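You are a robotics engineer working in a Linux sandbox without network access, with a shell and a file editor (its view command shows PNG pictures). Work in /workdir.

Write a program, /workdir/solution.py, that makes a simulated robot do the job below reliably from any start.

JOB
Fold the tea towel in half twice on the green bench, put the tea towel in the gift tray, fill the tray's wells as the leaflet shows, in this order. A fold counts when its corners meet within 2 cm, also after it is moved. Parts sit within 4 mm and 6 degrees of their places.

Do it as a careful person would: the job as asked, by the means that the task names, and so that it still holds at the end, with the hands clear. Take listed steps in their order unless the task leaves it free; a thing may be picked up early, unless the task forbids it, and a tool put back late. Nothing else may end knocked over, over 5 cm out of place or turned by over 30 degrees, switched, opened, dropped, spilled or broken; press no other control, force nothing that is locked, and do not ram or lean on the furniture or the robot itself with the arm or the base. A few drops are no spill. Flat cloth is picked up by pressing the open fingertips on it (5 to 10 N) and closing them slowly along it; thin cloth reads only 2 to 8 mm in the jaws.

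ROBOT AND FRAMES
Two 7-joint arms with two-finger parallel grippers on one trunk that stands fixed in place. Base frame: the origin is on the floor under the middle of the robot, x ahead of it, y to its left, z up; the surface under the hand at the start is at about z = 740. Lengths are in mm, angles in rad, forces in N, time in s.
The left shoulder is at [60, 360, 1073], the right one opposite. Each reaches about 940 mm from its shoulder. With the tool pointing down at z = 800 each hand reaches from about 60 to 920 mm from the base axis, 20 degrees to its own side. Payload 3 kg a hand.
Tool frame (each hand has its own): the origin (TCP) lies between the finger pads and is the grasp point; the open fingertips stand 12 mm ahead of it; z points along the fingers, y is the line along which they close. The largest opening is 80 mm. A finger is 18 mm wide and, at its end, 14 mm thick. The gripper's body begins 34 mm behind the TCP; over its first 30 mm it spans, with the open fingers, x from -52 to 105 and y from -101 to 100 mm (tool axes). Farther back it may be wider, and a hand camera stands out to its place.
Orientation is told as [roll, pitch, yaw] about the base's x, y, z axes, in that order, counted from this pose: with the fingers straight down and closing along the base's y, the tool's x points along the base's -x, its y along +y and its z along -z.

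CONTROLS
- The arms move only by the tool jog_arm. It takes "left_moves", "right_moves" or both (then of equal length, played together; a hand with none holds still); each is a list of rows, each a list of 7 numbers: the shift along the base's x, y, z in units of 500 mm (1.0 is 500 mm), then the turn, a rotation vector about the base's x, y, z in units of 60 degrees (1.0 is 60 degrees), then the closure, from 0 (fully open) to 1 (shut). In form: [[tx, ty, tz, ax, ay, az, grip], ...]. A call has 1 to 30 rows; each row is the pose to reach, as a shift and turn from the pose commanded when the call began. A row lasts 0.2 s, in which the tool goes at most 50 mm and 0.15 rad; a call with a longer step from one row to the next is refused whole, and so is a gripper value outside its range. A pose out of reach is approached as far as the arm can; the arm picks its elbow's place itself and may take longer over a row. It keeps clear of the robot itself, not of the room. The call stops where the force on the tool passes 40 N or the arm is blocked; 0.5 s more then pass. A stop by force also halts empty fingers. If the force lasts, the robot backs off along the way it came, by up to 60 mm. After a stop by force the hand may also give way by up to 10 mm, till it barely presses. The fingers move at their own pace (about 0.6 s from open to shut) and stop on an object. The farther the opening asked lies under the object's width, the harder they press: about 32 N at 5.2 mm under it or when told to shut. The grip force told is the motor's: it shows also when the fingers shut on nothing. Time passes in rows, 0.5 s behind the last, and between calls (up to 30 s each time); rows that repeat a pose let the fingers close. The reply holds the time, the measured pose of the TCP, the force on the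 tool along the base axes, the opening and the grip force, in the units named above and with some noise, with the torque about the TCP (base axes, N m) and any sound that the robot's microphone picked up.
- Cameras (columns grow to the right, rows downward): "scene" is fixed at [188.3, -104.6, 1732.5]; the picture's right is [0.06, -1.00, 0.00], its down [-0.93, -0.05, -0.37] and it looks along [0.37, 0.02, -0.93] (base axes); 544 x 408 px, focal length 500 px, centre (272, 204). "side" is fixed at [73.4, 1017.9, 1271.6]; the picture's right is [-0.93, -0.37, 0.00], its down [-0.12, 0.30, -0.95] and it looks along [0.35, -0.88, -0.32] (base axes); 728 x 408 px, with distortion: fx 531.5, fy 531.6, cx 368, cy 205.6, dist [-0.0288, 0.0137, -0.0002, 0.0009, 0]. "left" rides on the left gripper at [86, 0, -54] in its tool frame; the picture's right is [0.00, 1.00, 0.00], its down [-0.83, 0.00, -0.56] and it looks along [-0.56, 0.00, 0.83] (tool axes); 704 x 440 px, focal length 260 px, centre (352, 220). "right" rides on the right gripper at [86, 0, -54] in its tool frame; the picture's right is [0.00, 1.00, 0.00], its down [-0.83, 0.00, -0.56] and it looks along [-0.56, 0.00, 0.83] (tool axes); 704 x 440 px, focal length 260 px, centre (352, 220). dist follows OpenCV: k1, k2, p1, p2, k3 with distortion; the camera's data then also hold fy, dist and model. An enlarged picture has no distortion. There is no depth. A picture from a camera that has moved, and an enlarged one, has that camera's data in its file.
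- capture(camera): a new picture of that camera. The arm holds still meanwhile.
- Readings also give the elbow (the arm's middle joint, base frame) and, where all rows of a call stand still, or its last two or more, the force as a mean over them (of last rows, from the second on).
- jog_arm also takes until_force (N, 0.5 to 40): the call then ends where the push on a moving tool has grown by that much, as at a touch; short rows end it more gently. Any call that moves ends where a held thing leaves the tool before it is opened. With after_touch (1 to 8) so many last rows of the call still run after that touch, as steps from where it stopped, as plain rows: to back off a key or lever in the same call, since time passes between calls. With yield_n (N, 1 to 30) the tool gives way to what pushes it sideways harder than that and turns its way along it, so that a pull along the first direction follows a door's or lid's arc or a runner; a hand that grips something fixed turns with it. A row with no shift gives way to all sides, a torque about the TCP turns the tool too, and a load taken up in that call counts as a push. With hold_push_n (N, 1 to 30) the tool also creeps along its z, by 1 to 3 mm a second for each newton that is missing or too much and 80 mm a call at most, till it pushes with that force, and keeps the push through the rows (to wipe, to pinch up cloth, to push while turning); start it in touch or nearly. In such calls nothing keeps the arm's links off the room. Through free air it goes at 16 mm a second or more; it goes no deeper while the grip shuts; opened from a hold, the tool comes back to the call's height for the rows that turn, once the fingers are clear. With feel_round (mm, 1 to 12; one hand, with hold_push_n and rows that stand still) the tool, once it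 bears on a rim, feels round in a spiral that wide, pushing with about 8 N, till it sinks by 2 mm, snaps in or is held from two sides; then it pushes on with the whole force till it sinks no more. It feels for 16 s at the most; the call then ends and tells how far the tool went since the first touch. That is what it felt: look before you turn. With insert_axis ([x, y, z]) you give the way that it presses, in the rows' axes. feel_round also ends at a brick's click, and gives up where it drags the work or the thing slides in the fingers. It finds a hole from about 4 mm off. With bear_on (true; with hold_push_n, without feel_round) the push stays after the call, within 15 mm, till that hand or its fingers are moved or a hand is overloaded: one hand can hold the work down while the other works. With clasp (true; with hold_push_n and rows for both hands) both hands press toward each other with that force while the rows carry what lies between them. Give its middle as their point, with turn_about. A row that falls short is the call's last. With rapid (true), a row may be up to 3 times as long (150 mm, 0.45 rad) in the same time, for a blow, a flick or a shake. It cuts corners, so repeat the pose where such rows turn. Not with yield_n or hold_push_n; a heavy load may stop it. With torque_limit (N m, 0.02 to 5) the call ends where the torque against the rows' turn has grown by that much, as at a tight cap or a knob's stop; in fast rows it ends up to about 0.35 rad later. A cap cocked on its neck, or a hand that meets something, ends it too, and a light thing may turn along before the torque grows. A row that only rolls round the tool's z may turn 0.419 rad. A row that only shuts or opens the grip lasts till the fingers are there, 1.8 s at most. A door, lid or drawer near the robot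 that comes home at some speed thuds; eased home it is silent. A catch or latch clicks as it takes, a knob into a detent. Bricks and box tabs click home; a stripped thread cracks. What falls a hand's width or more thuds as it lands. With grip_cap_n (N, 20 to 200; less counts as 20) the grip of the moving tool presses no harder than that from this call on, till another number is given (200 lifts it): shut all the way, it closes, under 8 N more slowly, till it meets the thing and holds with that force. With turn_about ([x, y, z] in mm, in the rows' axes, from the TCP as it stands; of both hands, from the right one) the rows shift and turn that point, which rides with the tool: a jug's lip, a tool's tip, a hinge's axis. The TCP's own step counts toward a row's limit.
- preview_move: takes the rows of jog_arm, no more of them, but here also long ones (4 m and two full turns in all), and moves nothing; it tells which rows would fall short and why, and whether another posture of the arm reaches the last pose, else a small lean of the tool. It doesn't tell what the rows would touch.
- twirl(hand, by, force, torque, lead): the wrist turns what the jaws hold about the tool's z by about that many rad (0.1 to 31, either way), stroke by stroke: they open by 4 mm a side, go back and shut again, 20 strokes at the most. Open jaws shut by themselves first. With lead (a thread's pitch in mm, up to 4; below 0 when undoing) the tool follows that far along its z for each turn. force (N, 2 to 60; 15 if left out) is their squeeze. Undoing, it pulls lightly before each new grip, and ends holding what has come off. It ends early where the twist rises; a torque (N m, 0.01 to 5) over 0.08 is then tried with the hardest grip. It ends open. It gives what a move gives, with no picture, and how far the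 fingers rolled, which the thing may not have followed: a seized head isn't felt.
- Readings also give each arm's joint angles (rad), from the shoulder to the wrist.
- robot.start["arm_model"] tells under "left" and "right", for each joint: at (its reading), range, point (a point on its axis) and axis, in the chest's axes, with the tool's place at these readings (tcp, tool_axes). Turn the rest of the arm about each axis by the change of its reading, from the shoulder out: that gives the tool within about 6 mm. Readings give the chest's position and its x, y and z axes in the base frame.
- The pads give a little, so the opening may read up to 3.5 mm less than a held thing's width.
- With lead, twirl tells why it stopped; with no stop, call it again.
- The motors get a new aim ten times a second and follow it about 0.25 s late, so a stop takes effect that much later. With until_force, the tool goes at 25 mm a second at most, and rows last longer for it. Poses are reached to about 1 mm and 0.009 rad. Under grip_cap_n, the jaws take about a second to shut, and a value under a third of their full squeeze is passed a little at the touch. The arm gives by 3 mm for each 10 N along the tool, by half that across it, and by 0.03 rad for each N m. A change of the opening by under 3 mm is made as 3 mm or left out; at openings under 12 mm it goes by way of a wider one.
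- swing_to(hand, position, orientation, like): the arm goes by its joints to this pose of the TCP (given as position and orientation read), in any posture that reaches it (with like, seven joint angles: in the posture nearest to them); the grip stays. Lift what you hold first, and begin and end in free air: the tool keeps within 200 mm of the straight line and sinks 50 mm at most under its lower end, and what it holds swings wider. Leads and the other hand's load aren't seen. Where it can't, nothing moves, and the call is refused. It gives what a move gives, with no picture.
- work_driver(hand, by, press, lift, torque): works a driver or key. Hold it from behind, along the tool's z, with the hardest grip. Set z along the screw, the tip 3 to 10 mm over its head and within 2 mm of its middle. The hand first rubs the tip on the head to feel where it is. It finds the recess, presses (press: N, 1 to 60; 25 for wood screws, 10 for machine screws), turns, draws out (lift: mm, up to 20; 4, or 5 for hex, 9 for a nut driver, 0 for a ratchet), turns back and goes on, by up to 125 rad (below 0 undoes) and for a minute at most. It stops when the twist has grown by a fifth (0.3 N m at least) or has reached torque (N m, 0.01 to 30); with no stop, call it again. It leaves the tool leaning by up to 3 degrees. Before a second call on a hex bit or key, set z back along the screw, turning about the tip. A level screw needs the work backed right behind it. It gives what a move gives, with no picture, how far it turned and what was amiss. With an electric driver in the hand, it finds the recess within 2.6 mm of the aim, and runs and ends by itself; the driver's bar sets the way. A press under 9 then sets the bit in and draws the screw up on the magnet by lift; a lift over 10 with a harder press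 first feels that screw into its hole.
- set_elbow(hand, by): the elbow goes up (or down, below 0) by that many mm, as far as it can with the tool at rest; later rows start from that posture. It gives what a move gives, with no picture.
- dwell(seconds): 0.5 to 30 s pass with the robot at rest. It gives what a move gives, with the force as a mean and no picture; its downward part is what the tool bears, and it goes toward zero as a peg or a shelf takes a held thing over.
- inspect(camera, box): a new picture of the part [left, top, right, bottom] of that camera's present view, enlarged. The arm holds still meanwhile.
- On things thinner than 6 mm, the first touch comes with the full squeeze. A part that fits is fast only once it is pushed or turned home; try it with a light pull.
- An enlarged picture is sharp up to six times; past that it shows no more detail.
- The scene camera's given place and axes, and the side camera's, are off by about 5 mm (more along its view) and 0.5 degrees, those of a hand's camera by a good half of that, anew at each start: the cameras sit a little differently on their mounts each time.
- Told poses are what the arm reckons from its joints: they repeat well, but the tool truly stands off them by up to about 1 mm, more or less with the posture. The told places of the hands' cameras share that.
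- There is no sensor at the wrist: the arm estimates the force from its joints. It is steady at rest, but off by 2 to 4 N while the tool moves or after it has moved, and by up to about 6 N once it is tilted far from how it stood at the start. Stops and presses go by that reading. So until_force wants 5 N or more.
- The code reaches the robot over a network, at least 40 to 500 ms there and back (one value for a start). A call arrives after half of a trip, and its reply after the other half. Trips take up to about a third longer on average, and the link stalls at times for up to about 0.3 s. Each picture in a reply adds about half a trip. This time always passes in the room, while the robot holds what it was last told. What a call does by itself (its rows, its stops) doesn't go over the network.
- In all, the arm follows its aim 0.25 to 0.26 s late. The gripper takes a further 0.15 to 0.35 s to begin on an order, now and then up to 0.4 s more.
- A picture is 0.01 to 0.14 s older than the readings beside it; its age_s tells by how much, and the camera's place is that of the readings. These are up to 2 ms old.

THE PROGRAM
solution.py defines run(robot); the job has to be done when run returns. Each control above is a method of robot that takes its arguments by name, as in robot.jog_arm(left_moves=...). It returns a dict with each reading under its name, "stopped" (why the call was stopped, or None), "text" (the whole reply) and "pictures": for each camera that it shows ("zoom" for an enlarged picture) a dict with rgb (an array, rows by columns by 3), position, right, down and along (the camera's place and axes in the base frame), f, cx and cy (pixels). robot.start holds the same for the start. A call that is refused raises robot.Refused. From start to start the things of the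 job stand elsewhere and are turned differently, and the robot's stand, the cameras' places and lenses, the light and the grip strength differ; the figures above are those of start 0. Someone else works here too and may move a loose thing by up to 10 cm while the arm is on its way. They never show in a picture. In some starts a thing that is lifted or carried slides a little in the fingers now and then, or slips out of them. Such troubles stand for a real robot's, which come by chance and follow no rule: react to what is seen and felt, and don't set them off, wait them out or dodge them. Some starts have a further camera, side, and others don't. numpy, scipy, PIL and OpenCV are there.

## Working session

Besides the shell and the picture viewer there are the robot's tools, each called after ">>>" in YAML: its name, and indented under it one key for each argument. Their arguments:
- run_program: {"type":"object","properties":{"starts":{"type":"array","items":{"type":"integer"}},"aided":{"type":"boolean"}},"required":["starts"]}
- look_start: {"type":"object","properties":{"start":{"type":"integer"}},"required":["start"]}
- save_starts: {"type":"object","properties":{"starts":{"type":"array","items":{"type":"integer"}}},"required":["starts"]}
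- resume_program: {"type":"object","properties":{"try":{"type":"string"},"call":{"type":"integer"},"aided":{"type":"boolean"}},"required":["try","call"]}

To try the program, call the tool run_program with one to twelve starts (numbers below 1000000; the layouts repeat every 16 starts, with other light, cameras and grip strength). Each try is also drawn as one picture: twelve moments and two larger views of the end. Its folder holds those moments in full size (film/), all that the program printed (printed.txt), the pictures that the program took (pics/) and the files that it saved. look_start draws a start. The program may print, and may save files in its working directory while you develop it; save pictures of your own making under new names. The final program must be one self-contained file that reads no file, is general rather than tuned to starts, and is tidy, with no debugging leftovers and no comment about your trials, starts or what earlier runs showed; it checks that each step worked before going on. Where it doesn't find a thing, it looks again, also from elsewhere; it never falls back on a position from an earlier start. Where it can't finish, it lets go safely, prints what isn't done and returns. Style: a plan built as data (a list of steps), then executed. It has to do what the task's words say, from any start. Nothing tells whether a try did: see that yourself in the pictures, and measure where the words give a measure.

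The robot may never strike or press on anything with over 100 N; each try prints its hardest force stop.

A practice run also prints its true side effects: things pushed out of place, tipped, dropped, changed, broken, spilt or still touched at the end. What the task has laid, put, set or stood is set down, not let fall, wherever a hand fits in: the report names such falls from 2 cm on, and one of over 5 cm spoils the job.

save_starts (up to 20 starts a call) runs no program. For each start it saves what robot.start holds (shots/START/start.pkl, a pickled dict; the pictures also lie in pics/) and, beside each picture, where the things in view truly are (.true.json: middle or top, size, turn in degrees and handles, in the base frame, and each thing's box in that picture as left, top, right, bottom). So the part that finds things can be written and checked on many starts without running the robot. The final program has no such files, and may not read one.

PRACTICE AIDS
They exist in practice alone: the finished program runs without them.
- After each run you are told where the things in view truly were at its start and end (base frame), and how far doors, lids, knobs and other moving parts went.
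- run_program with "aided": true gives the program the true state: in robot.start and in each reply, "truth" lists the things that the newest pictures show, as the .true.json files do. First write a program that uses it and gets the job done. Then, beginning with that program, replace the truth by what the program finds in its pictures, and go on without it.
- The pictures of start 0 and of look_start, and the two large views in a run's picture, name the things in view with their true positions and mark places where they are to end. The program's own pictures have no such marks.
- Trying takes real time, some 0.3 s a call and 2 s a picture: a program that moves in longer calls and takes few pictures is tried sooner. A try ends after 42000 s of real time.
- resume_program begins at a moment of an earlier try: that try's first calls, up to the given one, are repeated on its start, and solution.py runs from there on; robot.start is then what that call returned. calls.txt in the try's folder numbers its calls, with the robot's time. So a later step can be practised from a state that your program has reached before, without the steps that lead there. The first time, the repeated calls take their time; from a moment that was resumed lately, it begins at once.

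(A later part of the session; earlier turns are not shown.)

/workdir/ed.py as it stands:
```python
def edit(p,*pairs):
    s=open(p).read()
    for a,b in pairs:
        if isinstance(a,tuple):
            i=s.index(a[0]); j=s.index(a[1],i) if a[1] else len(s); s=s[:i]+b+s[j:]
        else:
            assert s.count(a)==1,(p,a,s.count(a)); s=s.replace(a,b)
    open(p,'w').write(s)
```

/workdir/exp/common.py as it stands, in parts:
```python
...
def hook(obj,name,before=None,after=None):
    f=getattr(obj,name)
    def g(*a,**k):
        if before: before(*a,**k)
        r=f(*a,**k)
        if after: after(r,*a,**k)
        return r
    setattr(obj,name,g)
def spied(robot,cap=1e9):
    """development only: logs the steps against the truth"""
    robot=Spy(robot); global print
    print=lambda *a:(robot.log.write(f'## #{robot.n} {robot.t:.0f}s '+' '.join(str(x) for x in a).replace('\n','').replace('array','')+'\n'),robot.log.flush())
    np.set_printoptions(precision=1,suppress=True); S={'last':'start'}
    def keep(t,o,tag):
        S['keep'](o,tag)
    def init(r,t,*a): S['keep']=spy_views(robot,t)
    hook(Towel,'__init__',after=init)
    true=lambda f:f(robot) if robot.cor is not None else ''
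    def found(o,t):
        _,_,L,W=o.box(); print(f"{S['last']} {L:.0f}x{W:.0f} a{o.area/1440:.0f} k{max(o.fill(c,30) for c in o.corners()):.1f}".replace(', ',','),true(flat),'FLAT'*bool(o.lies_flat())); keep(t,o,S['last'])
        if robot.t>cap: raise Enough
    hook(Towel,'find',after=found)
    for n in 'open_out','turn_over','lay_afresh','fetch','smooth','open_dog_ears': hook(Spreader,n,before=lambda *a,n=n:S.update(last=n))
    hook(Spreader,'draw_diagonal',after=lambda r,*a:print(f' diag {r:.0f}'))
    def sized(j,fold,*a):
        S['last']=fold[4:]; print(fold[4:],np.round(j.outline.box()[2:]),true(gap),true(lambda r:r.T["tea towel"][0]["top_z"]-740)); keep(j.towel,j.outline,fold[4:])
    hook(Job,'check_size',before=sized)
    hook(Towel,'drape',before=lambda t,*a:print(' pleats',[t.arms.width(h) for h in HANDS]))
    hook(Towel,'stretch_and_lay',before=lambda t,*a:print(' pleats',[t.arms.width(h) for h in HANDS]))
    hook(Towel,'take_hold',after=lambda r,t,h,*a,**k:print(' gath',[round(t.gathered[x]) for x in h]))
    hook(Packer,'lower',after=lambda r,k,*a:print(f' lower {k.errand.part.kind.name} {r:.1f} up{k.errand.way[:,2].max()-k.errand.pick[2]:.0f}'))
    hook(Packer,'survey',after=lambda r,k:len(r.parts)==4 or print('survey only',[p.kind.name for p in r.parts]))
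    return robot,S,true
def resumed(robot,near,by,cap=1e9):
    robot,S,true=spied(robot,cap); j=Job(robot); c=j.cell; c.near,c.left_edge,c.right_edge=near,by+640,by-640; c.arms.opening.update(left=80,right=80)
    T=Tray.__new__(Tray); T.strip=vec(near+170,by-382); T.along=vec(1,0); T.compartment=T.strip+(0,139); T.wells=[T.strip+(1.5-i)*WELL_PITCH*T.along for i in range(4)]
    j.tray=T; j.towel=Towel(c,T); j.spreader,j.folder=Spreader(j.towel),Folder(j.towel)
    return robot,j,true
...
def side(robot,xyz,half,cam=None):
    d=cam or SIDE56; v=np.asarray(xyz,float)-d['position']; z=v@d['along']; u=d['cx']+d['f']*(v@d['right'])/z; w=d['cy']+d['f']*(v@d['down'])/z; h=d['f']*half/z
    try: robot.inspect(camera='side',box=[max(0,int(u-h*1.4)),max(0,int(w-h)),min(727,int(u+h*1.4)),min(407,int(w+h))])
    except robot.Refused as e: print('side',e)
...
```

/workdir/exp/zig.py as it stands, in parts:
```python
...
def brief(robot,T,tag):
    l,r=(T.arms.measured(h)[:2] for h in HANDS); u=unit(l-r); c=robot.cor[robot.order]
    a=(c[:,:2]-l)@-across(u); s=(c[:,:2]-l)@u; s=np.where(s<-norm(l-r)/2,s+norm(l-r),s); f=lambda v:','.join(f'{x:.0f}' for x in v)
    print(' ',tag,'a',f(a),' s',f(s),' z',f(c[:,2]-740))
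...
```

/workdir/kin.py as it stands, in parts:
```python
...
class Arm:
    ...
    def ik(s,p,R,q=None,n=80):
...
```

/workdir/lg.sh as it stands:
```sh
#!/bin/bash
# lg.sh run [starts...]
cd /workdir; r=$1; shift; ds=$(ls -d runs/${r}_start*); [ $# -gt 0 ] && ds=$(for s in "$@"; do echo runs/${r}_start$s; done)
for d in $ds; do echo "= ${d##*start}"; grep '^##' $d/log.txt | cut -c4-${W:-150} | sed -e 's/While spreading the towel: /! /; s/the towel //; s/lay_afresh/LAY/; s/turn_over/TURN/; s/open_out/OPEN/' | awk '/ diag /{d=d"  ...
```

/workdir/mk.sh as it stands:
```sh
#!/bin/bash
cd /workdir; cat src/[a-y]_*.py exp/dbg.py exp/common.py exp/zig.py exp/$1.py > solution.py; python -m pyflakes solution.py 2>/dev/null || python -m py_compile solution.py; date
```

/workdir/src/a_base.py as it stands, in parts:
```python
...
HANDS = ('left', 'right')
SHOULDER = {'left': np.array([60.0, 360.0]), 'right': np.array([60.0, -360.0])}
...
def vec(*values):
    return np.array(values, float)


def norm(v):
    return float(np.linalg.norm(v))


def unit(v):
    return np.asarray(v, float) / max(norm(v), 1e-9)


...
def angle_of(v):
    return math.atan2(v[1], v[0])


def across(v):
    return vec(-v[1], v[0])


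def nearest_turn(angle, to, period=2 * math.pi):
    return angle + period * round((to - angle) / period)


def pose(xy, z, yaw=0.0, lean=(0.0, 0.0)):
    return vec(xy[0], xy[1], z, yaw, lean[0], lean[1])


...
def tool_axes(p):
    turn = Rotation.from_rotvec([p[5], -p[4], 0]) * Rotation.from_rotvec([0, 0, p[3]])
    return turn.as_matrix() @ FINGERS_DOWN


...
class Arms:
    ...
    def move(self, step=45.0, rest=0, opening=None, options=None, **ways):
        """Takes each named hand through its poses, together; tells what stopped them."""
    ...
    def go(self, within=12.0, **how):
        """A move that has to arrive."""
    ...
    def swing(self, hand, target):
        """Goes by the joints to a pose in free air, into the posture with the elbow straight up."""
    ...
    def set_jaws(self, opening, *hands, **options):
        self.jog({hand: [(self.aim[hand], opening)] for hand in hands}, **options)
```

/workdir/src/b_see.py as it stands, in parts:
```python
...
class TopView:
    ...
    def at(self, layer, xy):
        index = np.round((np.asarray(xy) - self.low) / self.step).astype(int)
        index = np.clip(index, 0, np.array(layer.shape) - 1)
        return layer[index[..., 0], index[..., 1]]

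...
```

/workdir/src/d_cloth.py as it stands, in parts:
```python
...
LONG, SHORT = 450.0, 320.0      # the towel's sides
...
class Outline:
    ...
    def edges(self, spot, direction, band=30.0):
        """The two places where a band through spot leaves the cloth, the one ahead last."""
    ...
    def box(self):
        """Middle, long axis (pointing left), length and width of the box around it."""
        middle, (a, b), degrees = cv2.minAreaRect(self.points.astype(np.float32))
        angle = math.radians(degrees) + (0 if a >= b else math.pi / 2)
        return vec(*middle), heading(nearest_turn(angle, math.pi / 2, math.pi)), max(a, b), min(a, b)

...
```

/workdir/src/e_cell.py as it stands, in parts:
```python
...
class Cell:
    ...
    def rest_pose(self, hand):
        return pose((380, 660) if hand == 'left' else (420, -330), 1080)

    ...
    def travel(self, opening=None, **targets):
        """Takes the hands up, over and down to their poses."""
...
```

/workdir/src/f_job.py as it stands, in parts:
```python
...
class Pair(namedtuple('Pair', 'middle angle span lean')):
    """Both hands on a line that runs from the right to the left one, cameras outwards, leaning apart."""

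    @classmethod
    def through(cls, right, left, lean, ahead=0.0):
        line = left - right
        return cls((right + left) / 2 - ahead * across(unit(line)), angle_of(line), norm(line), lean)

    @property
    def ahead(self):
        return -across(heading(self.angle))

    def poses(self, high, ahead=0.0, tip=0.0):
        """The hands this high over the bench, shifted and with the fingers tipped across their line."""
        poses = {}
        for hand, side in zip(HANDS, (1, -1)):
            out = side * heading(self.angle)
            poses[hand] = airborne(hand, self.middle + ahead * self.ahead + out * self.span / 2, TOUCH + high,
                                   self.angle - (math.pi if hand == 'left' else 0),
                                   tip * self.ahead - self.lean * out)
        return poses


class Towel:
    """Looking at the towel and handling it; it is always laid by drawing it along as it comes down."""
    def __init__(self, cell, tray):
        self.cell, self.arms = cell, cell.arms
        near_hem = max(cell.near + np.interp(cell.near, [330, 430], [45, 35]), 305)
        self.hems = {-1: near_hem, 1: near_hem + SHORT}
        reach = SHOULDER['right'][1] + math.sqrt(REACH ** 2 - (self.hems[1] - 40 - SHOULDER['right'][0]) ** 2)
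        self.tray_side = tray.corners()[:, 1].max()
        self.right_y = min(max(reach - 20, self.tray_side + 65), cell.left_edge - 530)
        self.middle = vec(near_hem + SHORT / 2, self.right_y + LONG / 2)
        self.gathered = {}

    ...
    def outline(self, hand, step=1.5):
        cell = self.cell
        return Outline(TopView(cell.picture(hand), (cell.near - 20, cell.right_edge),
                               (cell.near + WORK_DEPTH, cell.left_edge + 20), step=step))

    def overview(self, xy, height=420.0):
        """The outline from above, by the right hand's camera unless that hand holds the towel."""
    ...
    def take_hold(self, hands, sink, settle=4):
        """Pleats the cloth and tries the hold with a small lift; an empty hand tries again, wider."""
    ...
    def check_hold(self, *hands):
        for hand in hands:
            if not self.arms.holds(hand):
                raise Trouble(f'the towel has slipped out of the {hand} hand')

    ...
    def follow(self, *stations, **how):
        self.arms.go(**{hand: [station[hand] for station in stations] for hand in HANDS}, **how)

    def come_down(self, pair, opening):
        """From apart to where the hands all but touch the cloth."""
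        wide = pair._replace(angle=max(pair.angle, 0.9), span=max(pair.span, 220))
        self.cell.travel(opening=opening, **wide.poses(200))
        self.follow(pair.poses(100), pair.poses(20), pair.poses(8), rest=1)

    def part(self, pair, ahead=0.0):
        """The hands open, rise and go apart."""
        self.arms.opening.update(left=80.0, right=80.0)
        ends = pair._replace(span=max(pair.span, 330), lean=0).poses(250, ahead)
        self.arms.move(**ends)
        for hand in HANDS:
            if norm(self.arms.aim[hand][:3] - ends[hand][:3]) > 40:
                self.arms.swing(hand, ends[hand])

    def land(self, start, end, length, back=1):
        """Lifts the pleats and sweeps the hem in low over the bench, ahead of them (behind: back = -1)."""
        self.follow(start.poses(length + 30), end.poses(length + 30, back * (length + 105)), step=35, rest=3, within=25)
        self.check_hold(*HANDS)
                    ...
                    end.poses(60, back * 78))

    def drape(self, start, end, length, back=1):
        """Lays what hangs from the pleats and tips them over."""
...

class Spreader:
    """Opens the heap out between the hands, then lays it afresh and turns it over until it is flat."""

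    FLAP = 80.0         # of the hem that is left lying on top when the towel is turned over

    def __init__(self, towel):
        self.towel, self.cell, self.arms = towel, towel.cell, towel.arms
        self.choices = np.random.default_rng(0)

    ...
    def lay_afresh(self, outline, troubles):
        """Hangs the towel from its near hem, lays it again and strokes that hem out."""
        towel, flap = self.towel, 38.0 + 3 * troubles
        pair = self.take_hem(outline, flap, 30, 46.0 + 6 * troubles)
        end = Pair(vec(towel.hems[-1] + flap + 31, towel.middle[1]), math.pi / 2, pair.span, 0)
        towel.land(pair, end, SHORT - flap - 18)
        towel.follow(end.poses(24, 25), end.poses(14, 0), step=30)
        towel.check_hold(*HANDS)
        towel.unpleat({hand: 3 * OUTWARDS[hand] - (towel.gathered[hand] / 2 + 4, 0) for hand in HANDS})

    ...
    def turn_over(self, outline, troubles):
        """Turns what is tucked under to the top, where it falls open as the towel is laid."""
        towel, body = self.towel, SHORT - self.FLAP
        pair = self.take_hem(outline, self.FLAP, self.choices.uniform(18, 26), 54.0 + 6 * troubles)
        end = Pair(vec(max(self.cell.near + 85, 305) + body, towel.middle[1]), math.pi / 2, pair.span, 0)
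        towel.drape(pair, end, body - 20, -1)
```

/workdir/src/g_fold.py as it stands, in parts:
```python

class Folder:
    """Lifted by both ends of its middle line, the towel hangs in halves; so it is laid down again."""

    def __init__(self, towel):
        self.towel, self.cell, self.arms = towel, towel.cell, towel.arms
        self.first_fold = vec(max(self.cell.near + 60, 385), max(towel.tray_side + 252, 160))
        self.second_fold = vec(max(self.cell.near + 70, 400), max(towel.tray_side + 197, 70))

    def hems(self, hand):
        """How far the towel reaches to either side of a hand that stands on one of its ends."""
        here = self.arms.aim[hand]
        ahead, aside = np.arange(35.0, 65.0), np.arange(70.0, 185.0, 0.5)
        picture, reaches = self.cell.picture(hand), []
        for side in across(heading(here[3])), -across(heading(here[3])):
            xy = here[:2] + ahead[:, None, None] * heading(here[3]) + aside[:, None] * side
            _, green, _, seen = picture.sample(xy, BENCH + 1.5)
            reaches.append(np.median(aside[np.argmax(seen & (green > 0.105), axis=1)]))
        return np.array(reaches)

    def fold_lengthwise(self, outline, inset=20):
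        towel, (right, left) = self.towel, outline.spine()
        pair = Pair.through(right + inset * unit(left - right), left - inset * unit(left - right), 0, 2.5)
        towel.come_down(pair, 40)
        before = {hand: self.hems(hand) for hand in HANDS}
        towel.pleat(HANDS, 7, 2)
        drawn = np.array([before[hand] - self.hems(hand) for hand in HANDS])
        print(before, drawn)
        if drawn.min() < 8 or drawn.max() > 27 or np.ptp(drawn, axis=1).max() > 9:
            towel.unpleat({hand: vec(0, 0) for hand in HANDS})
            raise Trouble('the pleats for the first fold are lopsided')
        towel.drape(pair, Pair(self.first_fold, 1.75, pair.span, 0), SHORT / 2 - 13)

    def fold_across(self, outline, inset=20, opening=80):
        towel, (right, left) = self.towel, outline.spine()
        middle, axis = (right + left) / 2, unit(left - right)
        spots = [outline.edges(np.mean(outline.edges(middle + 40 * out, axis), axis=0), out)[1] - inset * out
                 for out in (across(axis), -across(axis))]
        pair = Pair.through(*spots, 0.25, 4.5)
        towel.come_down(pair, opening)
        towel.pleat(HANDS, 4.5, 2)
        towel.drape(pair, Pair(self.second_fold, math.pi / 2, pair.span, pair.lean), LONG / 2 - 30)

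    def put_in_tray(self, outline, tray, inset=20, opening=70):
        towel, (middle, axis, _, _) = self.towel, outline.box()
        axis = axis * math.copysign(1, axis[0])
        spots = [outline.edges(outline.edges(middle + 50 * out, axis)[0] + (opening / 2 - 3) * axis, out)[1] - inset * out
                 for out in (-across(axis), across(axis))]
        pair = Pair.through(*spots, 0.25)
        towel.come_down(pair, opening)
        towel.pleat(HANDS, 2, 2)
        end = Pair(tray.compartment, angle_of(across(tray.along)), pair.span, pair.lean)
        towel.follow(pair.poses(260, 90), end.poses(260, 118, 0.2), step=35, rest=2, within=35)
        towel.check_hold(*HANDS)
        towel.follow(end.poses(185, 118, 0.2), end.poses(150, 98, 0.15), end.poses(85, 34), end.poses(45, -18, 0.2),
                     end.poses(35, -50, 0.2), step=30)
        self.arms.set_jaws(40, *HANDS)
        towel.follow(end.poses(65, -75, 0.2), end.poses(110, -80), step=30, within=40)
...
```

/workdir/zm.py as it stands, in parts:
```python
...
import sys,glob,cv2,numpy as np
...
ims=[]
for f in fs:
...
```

View /workdir/v/a.png

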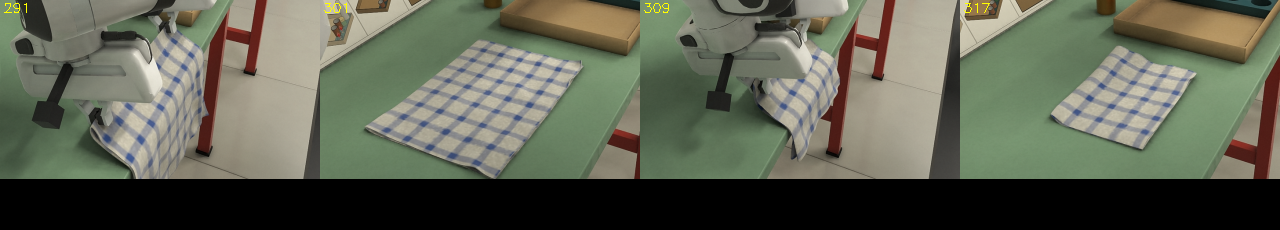

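```bash
cd /workdir && cat kin.py; python - <<'E'
import pickle,numpy as np
s=pickle.load(open('shots/4/start.pkl','rb'))
m=s['arm_model']['right']
print(m if isinstance(m,list) else {k:(v if k!='joints' else [(j['range'],np.round(j['point']).tolist()) for j in v]) for k,v in m.items()})
E
ls shots/4/pics shots/12/pics | grep png
```

```text
import numpy as np, pickle
from scipy.spatial.transform import Rotation as Rot
R0=np.diag([-1.,1.,-1.])
def rpy(r=0,p=0,y=0): return Rot.from_euler('xyz',[r,p,y]).as_matrix()@R0
D=pickle.load(open('/workdir/shots/0/start.pkl','rb'))
class Arm:
    def __init__(s,h):
        m=D['arm_model'][h]; s.at=np.array(m['at']); s.rng=np.array(m['range']); s.P=np.array(m['point'])+[0,0,1073]; s.A=np.array(m['axis']); s.A/=np.linalg.norm(s.A,axis=1)[:,None]
        s.tcp=np.array(m['tcp'])+[0,0,1073]; s.R=np.array(m['tool_axes']).T
    def fk(s,q):
        R=np.eye(3); t=np.zeros(3); P=[];A=[]
        for i in range(7):
            P.append(R@s.P[i]+t); A.append(R@s.A[i])
            Q=Rot.from_rotvec(s.A[i]*(q[i]-s.at[i])).as_matrix()
            t=t+R@(s.P[i]-Q@s.P[i]); R=R@Q
        return R@s.tcp+t,R@s.R,np.array(P),np.array(A)
    def ik(s,p,R,q=None,n=80):
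        q=s.at.copy() if q is None else q.copy()
        for it in range(n):
            t,Rt,P,A=s.fk(q)
            e=np.r_[(p-t)/300,Rot.from_matrix(R@Rt.T).as_rotvec()]
            if np.linalg.norm(e)<2e-3: return q,True
            J=np.vstack([np.cross(A,t-P).T/300,A.T])
            e=e*min(1,0.4/np.linalg.norm(e))
            q=np.clip(q+J.T@np.linalg.solve(J@J.T+1e-3*np.eye(6),e),s.rng[:,0]+.02,s.rng[:,1]-.02)
        return q,False
if __name__=='__main__':
    a=Arm('right')
    for z in (755,900,1100,1250,1350,1400,1450):
        out=[]
        for tilt in (0,0.35,0.6,0.9,1.57):
            best=None;lo=None
            for r in range(200,1000,20):
                q,ok=a.ik(np.array([60+r,-360,z]),rpy(0,-tilt,0))
                if ok: best=r; lo=lo or r
            out.append((tilt,lo,best))
        print(z,out)
{'at': [0.09495, 0.08901, 0.08395, 2.12249, -0.00925, 0.92991, 0.18431], 'range': [[-2.86234, 2.86234], [-1.72788, 1.72788], [-2.86234, 2.86234], [0.10472, 3.03687], [-2.86234, 2.86234], [-0.57596, 3.12414], [-3.64774, 2.07694]], 'point': [[60.0, -360.0, 0.0], [60.0, -360.0, 0.0], [88.0, -357.3, 314.7], [168.8, -342.7, 307.4], [520.1, -278.0, 144.1], [520.1, -278.0, 144.1], [606.7, -261.9, 37.2]], 'axis': [[0.0, 0.0, 1.0], [-0.0949, 0.9955, 0.0], [0.0885, 0.0084, 0.996], [-0.1777, 0.9841, 0.0075], [0.7883, 0.1469, -0.5976], [-0.1832, 0.9831, 0.0], [0.0004, 0.0001, -1.0]], 'slides': [False, False, False, False, False, False, False], 'tcp': [606.7, -261.9, -62.8], 'tool_axes': [[-1.0, 0.0001, -0.0004], [0.0001, 1.0, 0.0001], [0.0004, 0.0001, -1.0]]}
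000_left.png
000_right.png
000_scene.png
000_side.png
000_left.png
000_right.png
000_scene.png
000_side.png
```

View /workdir/runs/080_start56/film.png

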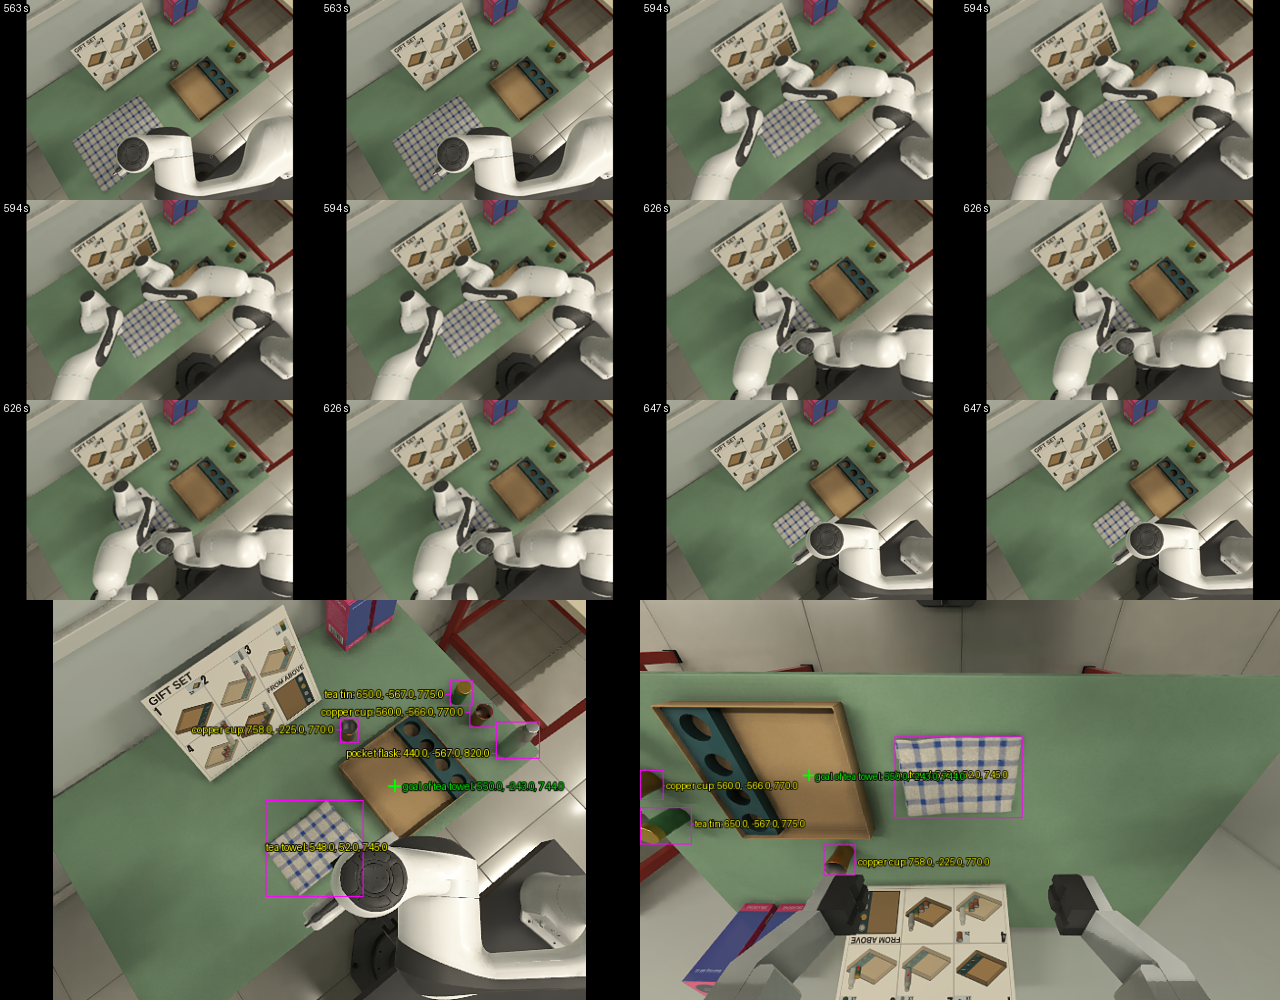

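```bash
cd /workdir && python - <<'E'
import cv2,numpy as np,glob
ims=[cv2.imread(f'shots/4/pics/000_{n}.png') for n in ('side','left','right','scene')]
ims=[cv2.resize(i,(600,375)) for i in ims]
cv2.imwrite('v/a.png',np.vstack([np.hstack(ims[:2]),np.hstack(ims[2:])]))
E
ls -d runs/*start{4,20,36,52}
```

```text
runs/019_start4
runs/020_start4
runs/021_start20
runs/021_start4
runs/023_start4
runs/024_start4
runs/025_start4
runs/026_start4
runs/053_start4
runs/054_start4
runs/059_start4
runs/062_start36
runs/067_start52
```

View /workdir/v/a.png

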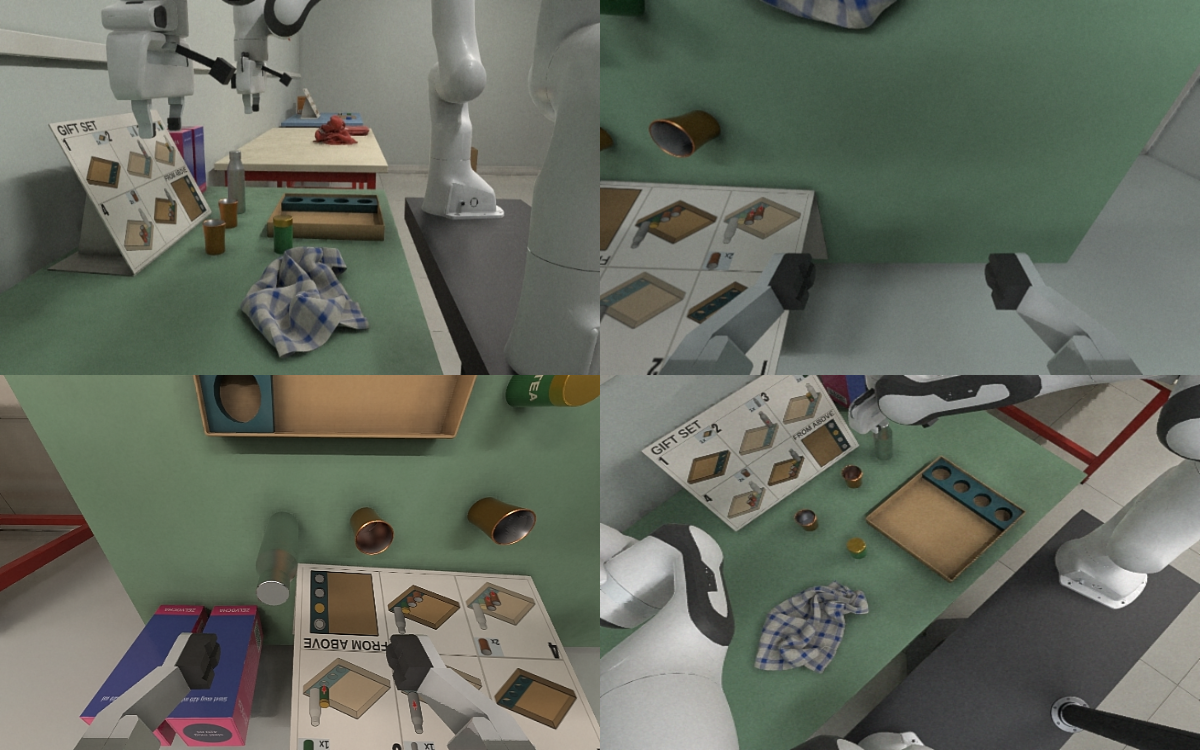

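```bash
cd /workdir && cat > k2.py <<'E'
from kin import *
exec(open('src/a_base.py').read())
A={h:Arm(h) for h in HANDS}
def walk(h,ps):
    a=A[h]; p0=pose((450,SHOULDER[h][1]),1000,0); q,ok=a.ik(p0[:3],tool_axes(p0))
    for p in ps:
        for f in np.linspace(0,1,12)[1:]:
            r=p0+(p-p0)*f; q,ok=a.ik(r[:3],tool_axes(r),q)
        p0=p
    return q,ok
if __name__=='__main__':
    print('left, yaw -90: least tip towards the robot')
    for x,y in (198,232),(198,80),(198,525),(245,282),(245,495),(295,282),(295,480),(345,282):
        out=[]
        for z in 810,870,930,1000,1080:
            t=[t for t in np.arange(0,1.2,0.1) if walk('left',[pose((450,y),z,-math.pi/2,(-t,0)),pose((x,y),z,-math.pi/2,(-t,0))])[1]]
            out.append(round(float(t[0]),1) if t else None)
        print(x,y,out)
    print('left, yaw 0, lean 0.25 ahead: least y by tip to the right')
    for x in 412,462,512:
        out=[]
        for t in 0,0.2,0.4,0.6:
            ys=[y for y in range(-220,-520,-10) if walk('left',[pose((x,0),800,0,(0.25,-t)),pose((x,y),800,0,(0.25,-t))])[1]]
            out.append(ys[-1])
        print(x,out)
    print('left, yaw -90, lean .25 right: most x')
    for y in -183,-233,-283:
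        print(y,[[x for x in range(500,820,10) if walk('left',[pose((450,y),800,-math.pi/2,(t,-0.25)),pose((x,y),800,-math.pi/2,(t,-0.25))])[1]][-1] for t in (0,0.2,0.4,0.6)])
E
python k2.py
```

```text
left, yaw -90: least tip towards the robot
198 232 [0.6, 0.7, 0.6, 0.4, 0.0]
198 80 [0.0, 0.0, 0.0, 0.0, 0.0]
198 525 [0.5, 0.5, 0.5, 0.2, 0.0]
245 282 [0.5, 0.6, 0.5, 0.3, 0.0]
245 495 [0.4, 0.4, 0.3, 0.1, 0.0]
295 282 [0.3, 0.3, 0.3, 0.1, 0.0]
295 480 [0.2, 0.2, 0.2, 0.0, 0.0]
345 282 [0.1, 0.1, 0.1, 0.0, 0.0]
left, yaw 0, lean 0.25 ahead: least y by tip to the right
412 [-380, -410, -440, -460]
462 [-360, -390, -420, -440]
512 [-330, -360, -390, -410]
left, yaw -90, lean .25 right: most x
-183 [690, 720, 750, 770]
-233 [650, 680, 700, 720]
-283 [600, 630, 650, 670]
```

```bash
cd /workdir && cp -r src old/src_080 && python - <<'E'
from ed import edit
edit('src/f_job.py',
("        return cls((right + left) / 2 - ahead * across(unit(line)), angle_of(line), norm(line), lean)","        return cls((right + left) / 2, nearest_turn(angle_of(line), math.pi / 2), norm(line), lean)"),
("def through(cls, right, left, lean, ahead=0.0):","def through(cls, right, left, lean):"),
("""    @property
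    def ahead(self):""","""    def at(self, x, y, angle=math.pi / 2):
        return self._replace(middle=vec(x, y), angle=angle)

    @property
    def ahead(self):"""),
("wide = pair._replace(angle=max(pair.angle, 0.9), span=max(pair.span, 220))","wide = pair._replace(angle=np.clip(pair.angle, 0.9, math.pi - 0.9), span=max(pair.span, 220))"),
)
s=open('src/f_job.py').read()
a=s.index('    def part(self'); b=s.index('class Spreader')
s=s[:a]+'''    def part(self, pair):
        """The hands open, rise and go apart."""
        self.arms.opening.update(left=80.0, right=80.0)
        ends = pair._replace(angle=np.clip(pair.angle, 0.9, math.pi - 0.9), span=max(pair.span, 330), lean=0).poses(250)
        self.arms.move(**ends)
        for hand in HANDS:
            if norm(self.arms.aim[hand][:3] - ends[hand][:3]) > 40:
                self.arms.swing(hand, ends[hand])

    def over_the_edge(self, pair, y, length):
        """Lets the cloth hang down in front of the bench, whose edge smooths it as it is drawn in."""
        edge = pair.at(self.cell.near, y)
        self.follow(pair.poses(length + 30), edge.poses(length + 30, -33, -0.3), step=35, rest=3, within=25)
        self.check_hold(*HANDS)
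        self.follow(edge.poses(length - 40, -33, -0.4), edge.poses(55, 10, -0.4), edge.poses(40, 50, -0.4), within=25)

    def draw_in(self, *way):
        """Drags the cloth along the way, tips the pleats over at its end and lets go."""
        end = way[-1]
        self.follow(*(pair.poses(35, 0, -0.4) for pair in way[:-1]), end.poses(35, -40, -0.4), end.poses(17, 0, -0.4),
                    step=25)
        self.check_hold(*HANDS)
        self.arms.set_jaws(40, *HANDS)
        self.follow(end.poses(26, 35, -0.4), end.poses(90, 35), step=30, within=40)
        self.part(end)


'''+s[b:]
open('src/f_job.py','w').write(s)
edit('src/f_job.py',
("""        end = Pair(vec(towel.hems[-1] + flap + 31, towel.middle[1]), math.pi / 2, pair.span, 0)
        towel.land(pair, end, SHORT - flap - 18)
""","""        end, length = pair.at(towel.hems[-1] + flap + 31, towel.middle[1]), SHORT - flap - 18
        towel.follow(pair.poses(length + 30), end.poses(length + 30, length + 105), step=35, rest=3, within=25)
        towel.check_hold(*HANDS)
        towel.follow(end.poses(length + 10, length + 100), end.poses(length - 28, length - 8), end.poses(60, 78))
"""),
("""        end = Pair(vec(max(self.cell.near + 85, 305) + body, towel.middle[1]), math.pi / 2, pair.span, 0)
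        towel.drape(pair, end, body - 20, -1)""","""        towel.over_the_edge(pair, towel.middle[1], body - 20)
        towel.draw_in(pair.at(towel.hems[-1] + body - 10, towel.middle[1]))"""),
("""        self.right_y = min(max(reach - 20, self.tray_side + 65), cell.left_edge - 530)""",
"""        self.right_y = min(max(min(reach - 20, reach / 2 + 15), self.tray_side + 65), cell.left_edge - 530)"""))
open('src/g_fold.py','w').write('''

class Folder:
    """Lifted by both ends of its middle line, the towel hangs in halves; so it is laid down again."""

    def __init__(self, towel):
        self.towel, self.cell, self.arms = towel, towel.cell, towel.arms

    def middle_line(self, outline, inset, lean):
        """The hands over both ends of the line that halves the towel's length, the right one in front."""
        middle, axis, _, width = outline.box()
        front, back = (np.mean(outline.edges(middle + out * (width / 2 - 50), axis), axis=0)
                       for out in (across(axis), -across(axis)))
        line = unit(back - front)
        front, back = outline.edges(front, line)
        return Pair.through(front + inset * line, back - inset * line, lean)

    def fold_once(self, outline, inset=24):
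        towel, pair = self.towel, self.middle_line(outline, inset, 0)
        towel.come_down(pair, 40)
        towel.take_hold(HANDS, 7)
        towel.over_the_edge(pair, towel.tray_side + 195, LONG / 2 - 13)
        towel.draw_in(pair.at(self.cell.near + 310, towel.tray_side + 195))
        return towel.overview(vec(self.cell.near + 200, towel.tray_side + 195))

    def fold_again(self, outline, inset=24):
        towel, pair = self.towel, self.middle_line(outline, inset, 0.25)
        towel.come_down(pair, 80)
        towel.take_hold(HANDS, 4.5)
        towel.over_the_edge(pair, towel.tray_side + 230, SHORT / 2 - 30)
        towel.draw_in(*(pair.at(self.cell.near + depth, towel.tray_side + aside, angle) for depth, aside, angle in
                        ((110, 245, 1.5), (180, 240, 1.15), (230, 210, 0.7), (245, 160, 0.25), (235, 95, 0.0))))
        return towel.overview(vec(self.cell.near + 235, towel.tray_side + 150))

    def put_in_tray(self, outline, tray, inset=24, opening=66):
        towel, (middle, axis, _, _) = self.towel, outline.box()
        axis = axis * math.copysign(1, axis[0])
        spots = [outline.edges(outline.edges(middle + 80 * out, across(axis))[0] + (opening / 2 - 5) * across(axis), out)[1]
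                 - inset * out for out in (axis, -axis)]
        pair = Pair.through(*spots, 0.25)
        towel.come_down(pair, opening)
        towel.take_hold(HANDS, 2)
        end = pair.at(*tray.compartment, angle_of(tray.along) + math.pi)
        towel.follow(pair.poses(65, -15), end.poses(70, 100), end.poses(60, 0), end.poses(30, -55), step=20, within=20)
        towel.check_hold(*HANDS)
        self.arms.set_jaws(40, *HANDS)
        towel.follow(end.poses(50, -65), end.poses(110, -50), step=30, within=40)
        towel.part(end)
''')
E
cat > exp/y4.py <<'E'
def run(robot):
    robot,j,true=resumed(robot,380,0); T=j.towel; c=j.cell; A=c.arms; F=j.folder; robot.order=[0,1,2,3]
    hook(Towel,'over_the_edge',before=lambda t,*a:brief(robot,t,f'pleated {[A.width(h) for h in HANDS]}'))
    hook(Towel,'come_down',after=lambda r,t,*a:brief(robot,t,'before'))
    hook(Towel,'check_hold',before=lambda t,*a:brief(robot,t,f'held {[A.width(h) for h in HANDS]}'))
    def say(o,tag): print(tag,np.round(o.box()[2:]),o.box()[1],true(gap),robot.T['tea towel'][0]['top_z']-740); side(robot,[*o.middle,745],150); return o
    try:
        o=say(F.fold_once(T.outline('right')),'F1'); o=say(F.fold_again(o),'F2')
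        F.put_in_tray(o,j.tray); T.overview(j.tray.compartment); print('TRAY',true(gap)); side(robot,[*j.tray.compartment,745],150); robot.inspect(camera='right',box=[212,130,492,330])
    except Exception: print('CRASH',traceback.format_exc()[-240:])
E
sed -i "s/hook(Towel,'drape',/hook(Towel,'over_the_edge',/" exp/common.py; ./mk.sh y4
```

```text
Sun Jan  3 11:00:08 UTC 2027
```

>>> resume_program:
  try: "073_start56"
  call: 236
  aided: true

```text
start 56: the program ran to its end; ended at 634 s after 23 calls; force stops 0; side effects: gt towel is still touched; picture: runs/081_start56/film.png
truly, at the start (base frame, mm): tea towel middle [589.0, 253.0, 759.0], its own corners [[551.0, 177.0, 741.0], [627.0, 156.0, 741.0], [574.0, 331.0, 741.0], [508.0, 360.0, 741.0]], 26% lying open; green bench top [745.0, 0.0, 740.0], turned 90.0 degrees; gift tray top [550.0, -243.0, 744.0], turned 90.0 degrees; copper cup middle [661.0, -60.0, 770.0], turned 137.0 degrees; copper cup middle [758.0, -225.0, 770.0], turned -139.0 degrees; tea tin middle [805.0, -10.0, 775.0], turned 116.0 degrees; pocket flask middle [778.0, -418.0, 820.0], turned 134.0 degrees; gift tray middle [550.0, -280.0, 757.0], turned -90.0 degrees; gift leaflet middle [988.0, -21.0, 873.0], turned -88.0 degrees
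truly, at the end (base frame, mm): tea towel middle [613.0, 52.0, 753.0], its own corners [[501.0, 119.0, 748.0], [500.0, 112.0, 741.0], [505.0, 125.0, 744.0], [506.0, 127.0, 746.0]], 21% lying open; green bench top [745.0, 0.0, 740.0], turned 90.0 degrees; gift tray top [550.0, -243.0, 744.0], turned 90.0 degrees; copper cup middle [560.0, -566.0, 770.0], turned 139.0 degrees; copper cup middle [758.0, -225.0, 770.0], turned -139.0 degrees; tea tin middle [650.0, -567.0, 775.0], turned 118.0 degrees; pocket flask middle [440.0, -567.0, 820.0], turned 133.0 degrees; gift leaflet middle [988.0, -21.0, 873.0], turned -88.0 degrees; gift tray middle [550.0, -280.0, 757.0], turned -90.0 degrees
```

```bash
cd /workdir; W=300 ./lg.sh 081; python zm.py 081_start56 4 320
```

```text
= 56
#3   before a -226,-224,229,224  s 19,-19,-19,18  z 1,13,2,8
#6   pleated [2.3, 2.7] a -208,-208,208,205  s 21,-15,-21,17  z 1,13,2,8 g[40,40]
#7   held [2.3, 2.3] a -18,-32,5,16  s 19,-14,-20,13  z 31,34,28,33 p[2.3,2.7]
#9   held [2.3, 2.3] a -214,-210,-212,-214  s 19,-16,-22,20  z 3,17,1,1
#14 F1 [330. 232.] [0. 1.] GAPS 2 17 [2,6,16] [0,-1,2] 17.0
#17   before a -165,153,159,-166  s -21,-20,-22,-21  z 3,17,1,1
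#20   pleated [3.4, 3.8] a -127,120,127,-128  s -22,-19,-21,-22  z 3,17,1,1 g[80,80]
#21   held [3.4, 3.8] a -15,13,1,-2  s -18,-15,-16,-12  z 27,35,18,19 p[3.4,3.8]
#23 CRASH ^^^^^^^^^^^^^^^^^^^^^^^^^^^^^^^^^^^^^^^^^^^^^^^^^^^^^^^^^^^^^^^^^^  File "solution.py", line 202, in go    raise Trouble(f'the {hand} hand stayed {miss:.0f} mm short: {stopped}')<run_path>.Trouble: the left hand stayed 50 mm short: None
1
```

View /workdir/v/a.png

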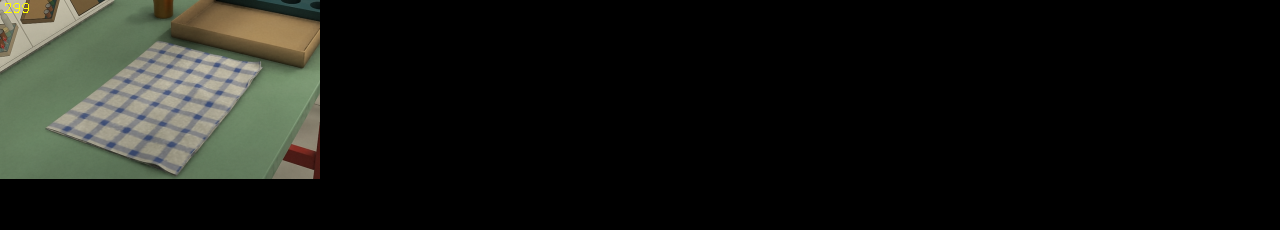

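```bash
cd /workdir && grep -A1 -E '^(22|23) ' runs/081_start56/log.txt | cut -c1-520; python - <<'E'
import cv2,glob
f=sorted(glob.glob('runs/081_start56/film/*')); print(f[-4:])
im=cv2.imread('runs/081_start56/film.png'); cv2.imwrite('v/a.png',im[600:])
E
```

```text
22 jog_arm fold_again>over_the_edge>follow t=627  | l [429 182 791] F[-0 0 -0] w3.4 J-0.6,0.5,0.8,-0.0,-1.3 | r [429 2 790] F[0 3 2] w3.8 J0.7,0.5,0.0,0.7,-1.4
      [347 -19 686] [377 -15 691] [365 -15 675] [363 -13 676] open 0.15 top 807.0
23 jog_arm fold_again>draw_in>follow t=634  | l [704 6 786] F[-3 1 0] w3.4 J0.0,1.4,1.0,-1.2,-2.1 | r [526 -4 786] F[8 -0 2] w3.8 J0.3,0.6,0.5,1.0,-0.4 REACH left hand out of reach, approached as far as the arm can: row 22 (row 22: the arm would meet the other arm; short by 8.0 mm and 0.052 rad)
      [501 119 748] [500 112 741] [505 125 744] [506 127 746] open 0.2 top 801.0
['runs/081_start56/film/08_625s.png', 'runs/081_start56/film/09_625s.png', 'runs/081_start56/film/10_634s.png', 'runs/081_start56/film/11_634s.png']
```

View /workdir/v/a.png

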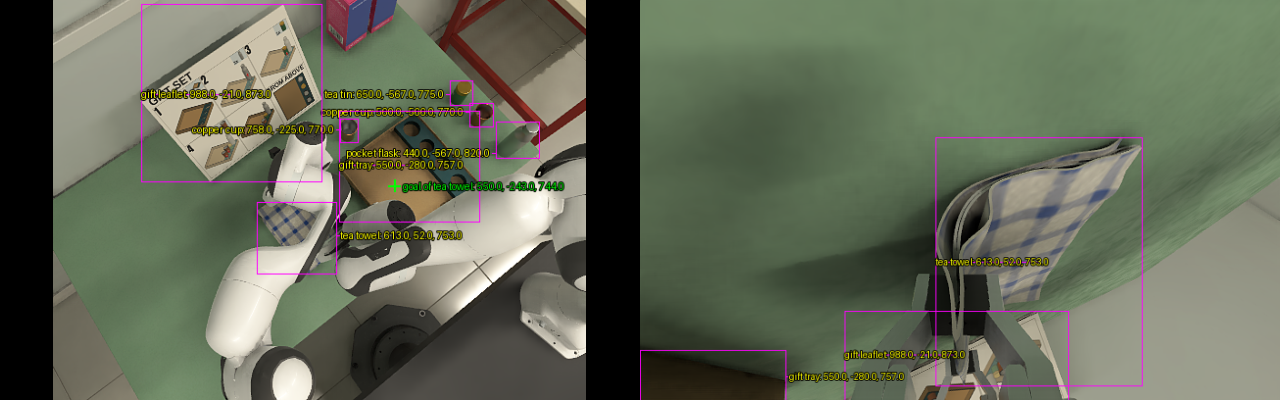

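```bash
cd /workdir && cat >> exp/zig.py <<'E'
LAYOUTS=[(230,50),(280,100),(280,0),(330,100),(330,-50),(380,100),(380,0),(430,50),(430,-50),(430,-100)]
def preview(robot,A,stations,show=False):
    import re
    m={h+'_moves':[[*map(float,(s[h][:3]-A.aim[h][:3])/500),*map(float,Rotation.from_matrix(tool_axes(s[h])@tool_axes(A.aim[h]).T).as_rotvec()/(math.pi/3)),1.0] for s in stations] for h in HANDS}
    try: t=robot.preview_move(**m)['text']
    except robot.Refused as e: return 'REF '+str(e)[:150]
    if show: print(t[:700])
    if 'short' not in t: return 'ok'
    return ' '.join(x[:230] for x in t.split('\n') if 'short' in x)
E
cat > exp/y5.py <<'E'
def run(robot):
    robot,j,true=resumed(robot,380,0); c=j.cell; A=c.arms
    c.travel(left=c.rest_pose('left'),right=pose((450,50),1106))
    def down(p):
        w=p._replace(angle=np.clip(p.angle,0.9,math.pi-0.9),span=max(p.span,220)); return [w.poses(247),w.poses(200),p.poses(100),p.poses(2)]
    for k,(near,by) in enumerate(LAYOUTS[::3]):
        ts=by-140; P=Pair(vec(0,0),0,177,0.25)
        p=P.at(near+235,ts+100,math.pi); e=P.at(near+170,by-243,math.pi)
        print(near,by,'tray',preview(robot,A,down(p)+[p.poses(65,-15),e.poses(70,100),e.poses(60,0),e.poses(30,-55)],k<2))
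E
./mk.sh y5
```

```text
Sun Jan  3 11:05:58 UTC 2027
```

>>> run_program:
  starts: [56]
  aided: true

```text
start 56: the program ran to its end; ended at 5 s after 5 calls; force stops 0; side effects: none; picture: runs/082_start56/film.png
truly, at the start (base frame, mm): tea towel middle [589.0, 253.0, 759.0], its own corners [[551.0, 177.0, 741.0], [627.0, 156.0, 741.0], [574.0, 331.0, 741.0], [508.0, 360.0, 741.0]], 26% lying open; green bench top [745.0, 0.0, 740.0], turned 90.0 degrees; gift tray top [550.0, -243.0, 744.0], turned 90.0 degrees; copper cup middle [661.0, -60.0, 770.0], turned 137.0 degrees; copper cup middle [758.0, -225.0, 770.0], turned -139.0 degrees; tea tin middle [805.0, -10.0, 775.0], turned 116.0 degrees; pocket flask middle [778.0, -418.0, 820.0], turned 134.0 degrees; gift tray middle [550.0, -280.0, 757.0], turned -90.0 degrees; gift leaflet middle [988.0, -21.0, 873.0], turned -88.0 degrees
truly, at the end (base frame, mm): tea towel middle [589.0, 253.0, 759.0], its own corners [[551.0, 177.0, 741.0], [627.0, 156.0, 741.0], [574.0, 331.0, 741.0], [508.0, 360.0, 741.0]], 26% lying open; green bench top [745.0, 0.0, 740.0], turned 90.0 degrees; gift tray top [550.0, -243.0, 744.0], turned 90.0 degrees; copper cup middle [661.0, -60.0, 770.0], turned 137.0 degrees; copper cup middle [758.0, -225.0, 770.0], turned -139.0 degrees; tea tin middle [805.0, -10.0, 775.0], turned 116.0 degrees; pocket flask middle [778.0, -418.0, 820.0], turned 134.0 degrees
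```

```bash
cd /workdir; W=720 ./lg.sh 082
```

```text
= 56
#2 every row is in reach
#2 230 50 tray ok
#3 every row is in reach
#3 330 100 tray ok
#4 380 0 tray ok
#5 430 -100 tray ok
```

```bash
cd /workdir && cat > exp/y5.py <<'E'
def run(robot):
    robot,j,true=resumed(robot,380,0); c=j.cell; A=c.arms
    c.travel(left=c.rest_pose('left'),right=pose((450,50),1106))
    def down(p):
        w=p._replace(angle=np.clip(p.angle,0.9,math.pi-0.9),span=max(p.span,220)); return [w.poses(247),w.poses(200),p.poses(100),p.poses(2)]
    def edge(p,y,L):
        e=p.at(near,y); return [p.poses(L+30),e.poses(L+30,-33,-0.3),e.poses(L-40,-33,-0.4),e.poses(55,10,-0.4),e.poses(40,50,-0.4)]
    for k,(near,by) in enumerate(LAYOUTS):
        c.near,c.left_edge=near,by+640; j.tray.strip=vec(near+170,by-382); j.tray.compartment=j.tray.strip+(0,139); T=Towel(c,j.tray)
        ts=T.tray_side; P=Pair(vec(0,0),0,177,0.25); R={}
        p=P.at(near+235,ts+100,math.pi); e=P.at(near+170,by-243,math.pi)
        R['tray']=down(p)+[p.poses(65,-15),e.poses(70,100),e.poses(60,0),e.poses(30,-55)]
        p=Pair(T.middle,0,272,0); R['f1']=down(p)+edge(p,ts+195,212)+[p.at(near+310,ts+195).poses(17,0,-0.4)]
        p=P.at(near+205,ts+195,0)
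        R['f2']=down(p)+edge(p,ts+230,130)+[p.at(near+d,ts+a,g).poses(35,0,-0.4) for d,a,g in ((110,245,1.5),(180,240,1.15),(230,210,0.7),(245,160,0.25),(235,95,0.0))]
        p=Pair(T.middle-(80,0),math.pi/2,406,0); R['turn']=down(p)+edge(p,T.middle[1],220)+[p.at(T.hems[-1]+230,T.middle[1]).poses(17,0,-0.4)]
        print(near,by,T.middle,{n:r for n,s in R.items() if (r:=preview(robot,A,s))!='ok'})
E
./mk.sh y5
```

```text
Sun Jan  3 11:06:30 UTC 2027
```

>>> run_program:
  starts: [56]
  aided: true

```text
start 56: the program ran to its end; ended at 9 s after 41 calls; force stops 0; side effects: none; picture: runs/083_start56/film.png
truly, at the start (base frame, mm): tea towel middle [589.0, 253.0, 759.0], its own corners [[551.0, 177.0, 741.0], [627.0, 156.0, 741.0], [574.0, 331.0, 741.0], [508.0, 360.0, 741.0]], 26% lying open; green bench top [745.0, 0.0, 740.0], turned 90.0 degrees; gift tray top [550.0, -243.0, 744.0], turned 90.0 degrees; copper cup middle [661.0, -60.0, 770.0], turned 137.0 degrees; copper cup middle [758.0, -225.0, 770.0], turned -139.0 degrees; tea tin middle [805.0, -10.0, 775.0], turned 116.0 degrees; pocket flask middle [778.0, -418.0, 820.0], turned 134.0 degrees; gift tray middle [550.0, -280.0, 757.0], turned -90.0 degrees; gift leaflet middle [988.0, -21.0, 873.0], turned -88.0 degrees
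truly, at the end (base frame, mm): tea towel middle [589.0, 253.0, 759.0], its own corners [[551.0, 177.0, 741.0], [627.0, 156.0, 741.0], [574.0, 331.0, 741.0], [508.0, 360.0, 741.0]], 26% lying open; green bench top [745.0, 0.0, 740.0], turned 90.0 degrees; gift tray top [550.0, -243.0, 744.0], turned 90.0 degrees; copper cup middle [661.0, -60.0, 770.0], turned 137.0 degrees; copper cup middle [758.0, -225.0, 770.0], turned -139.0 degrees; tea tin middle [805.0, -10.0, 775.0], turned 116.0 degrees; pocket flask middle [778.0, -418.0, 820.0], turned 134.0 degrees
```

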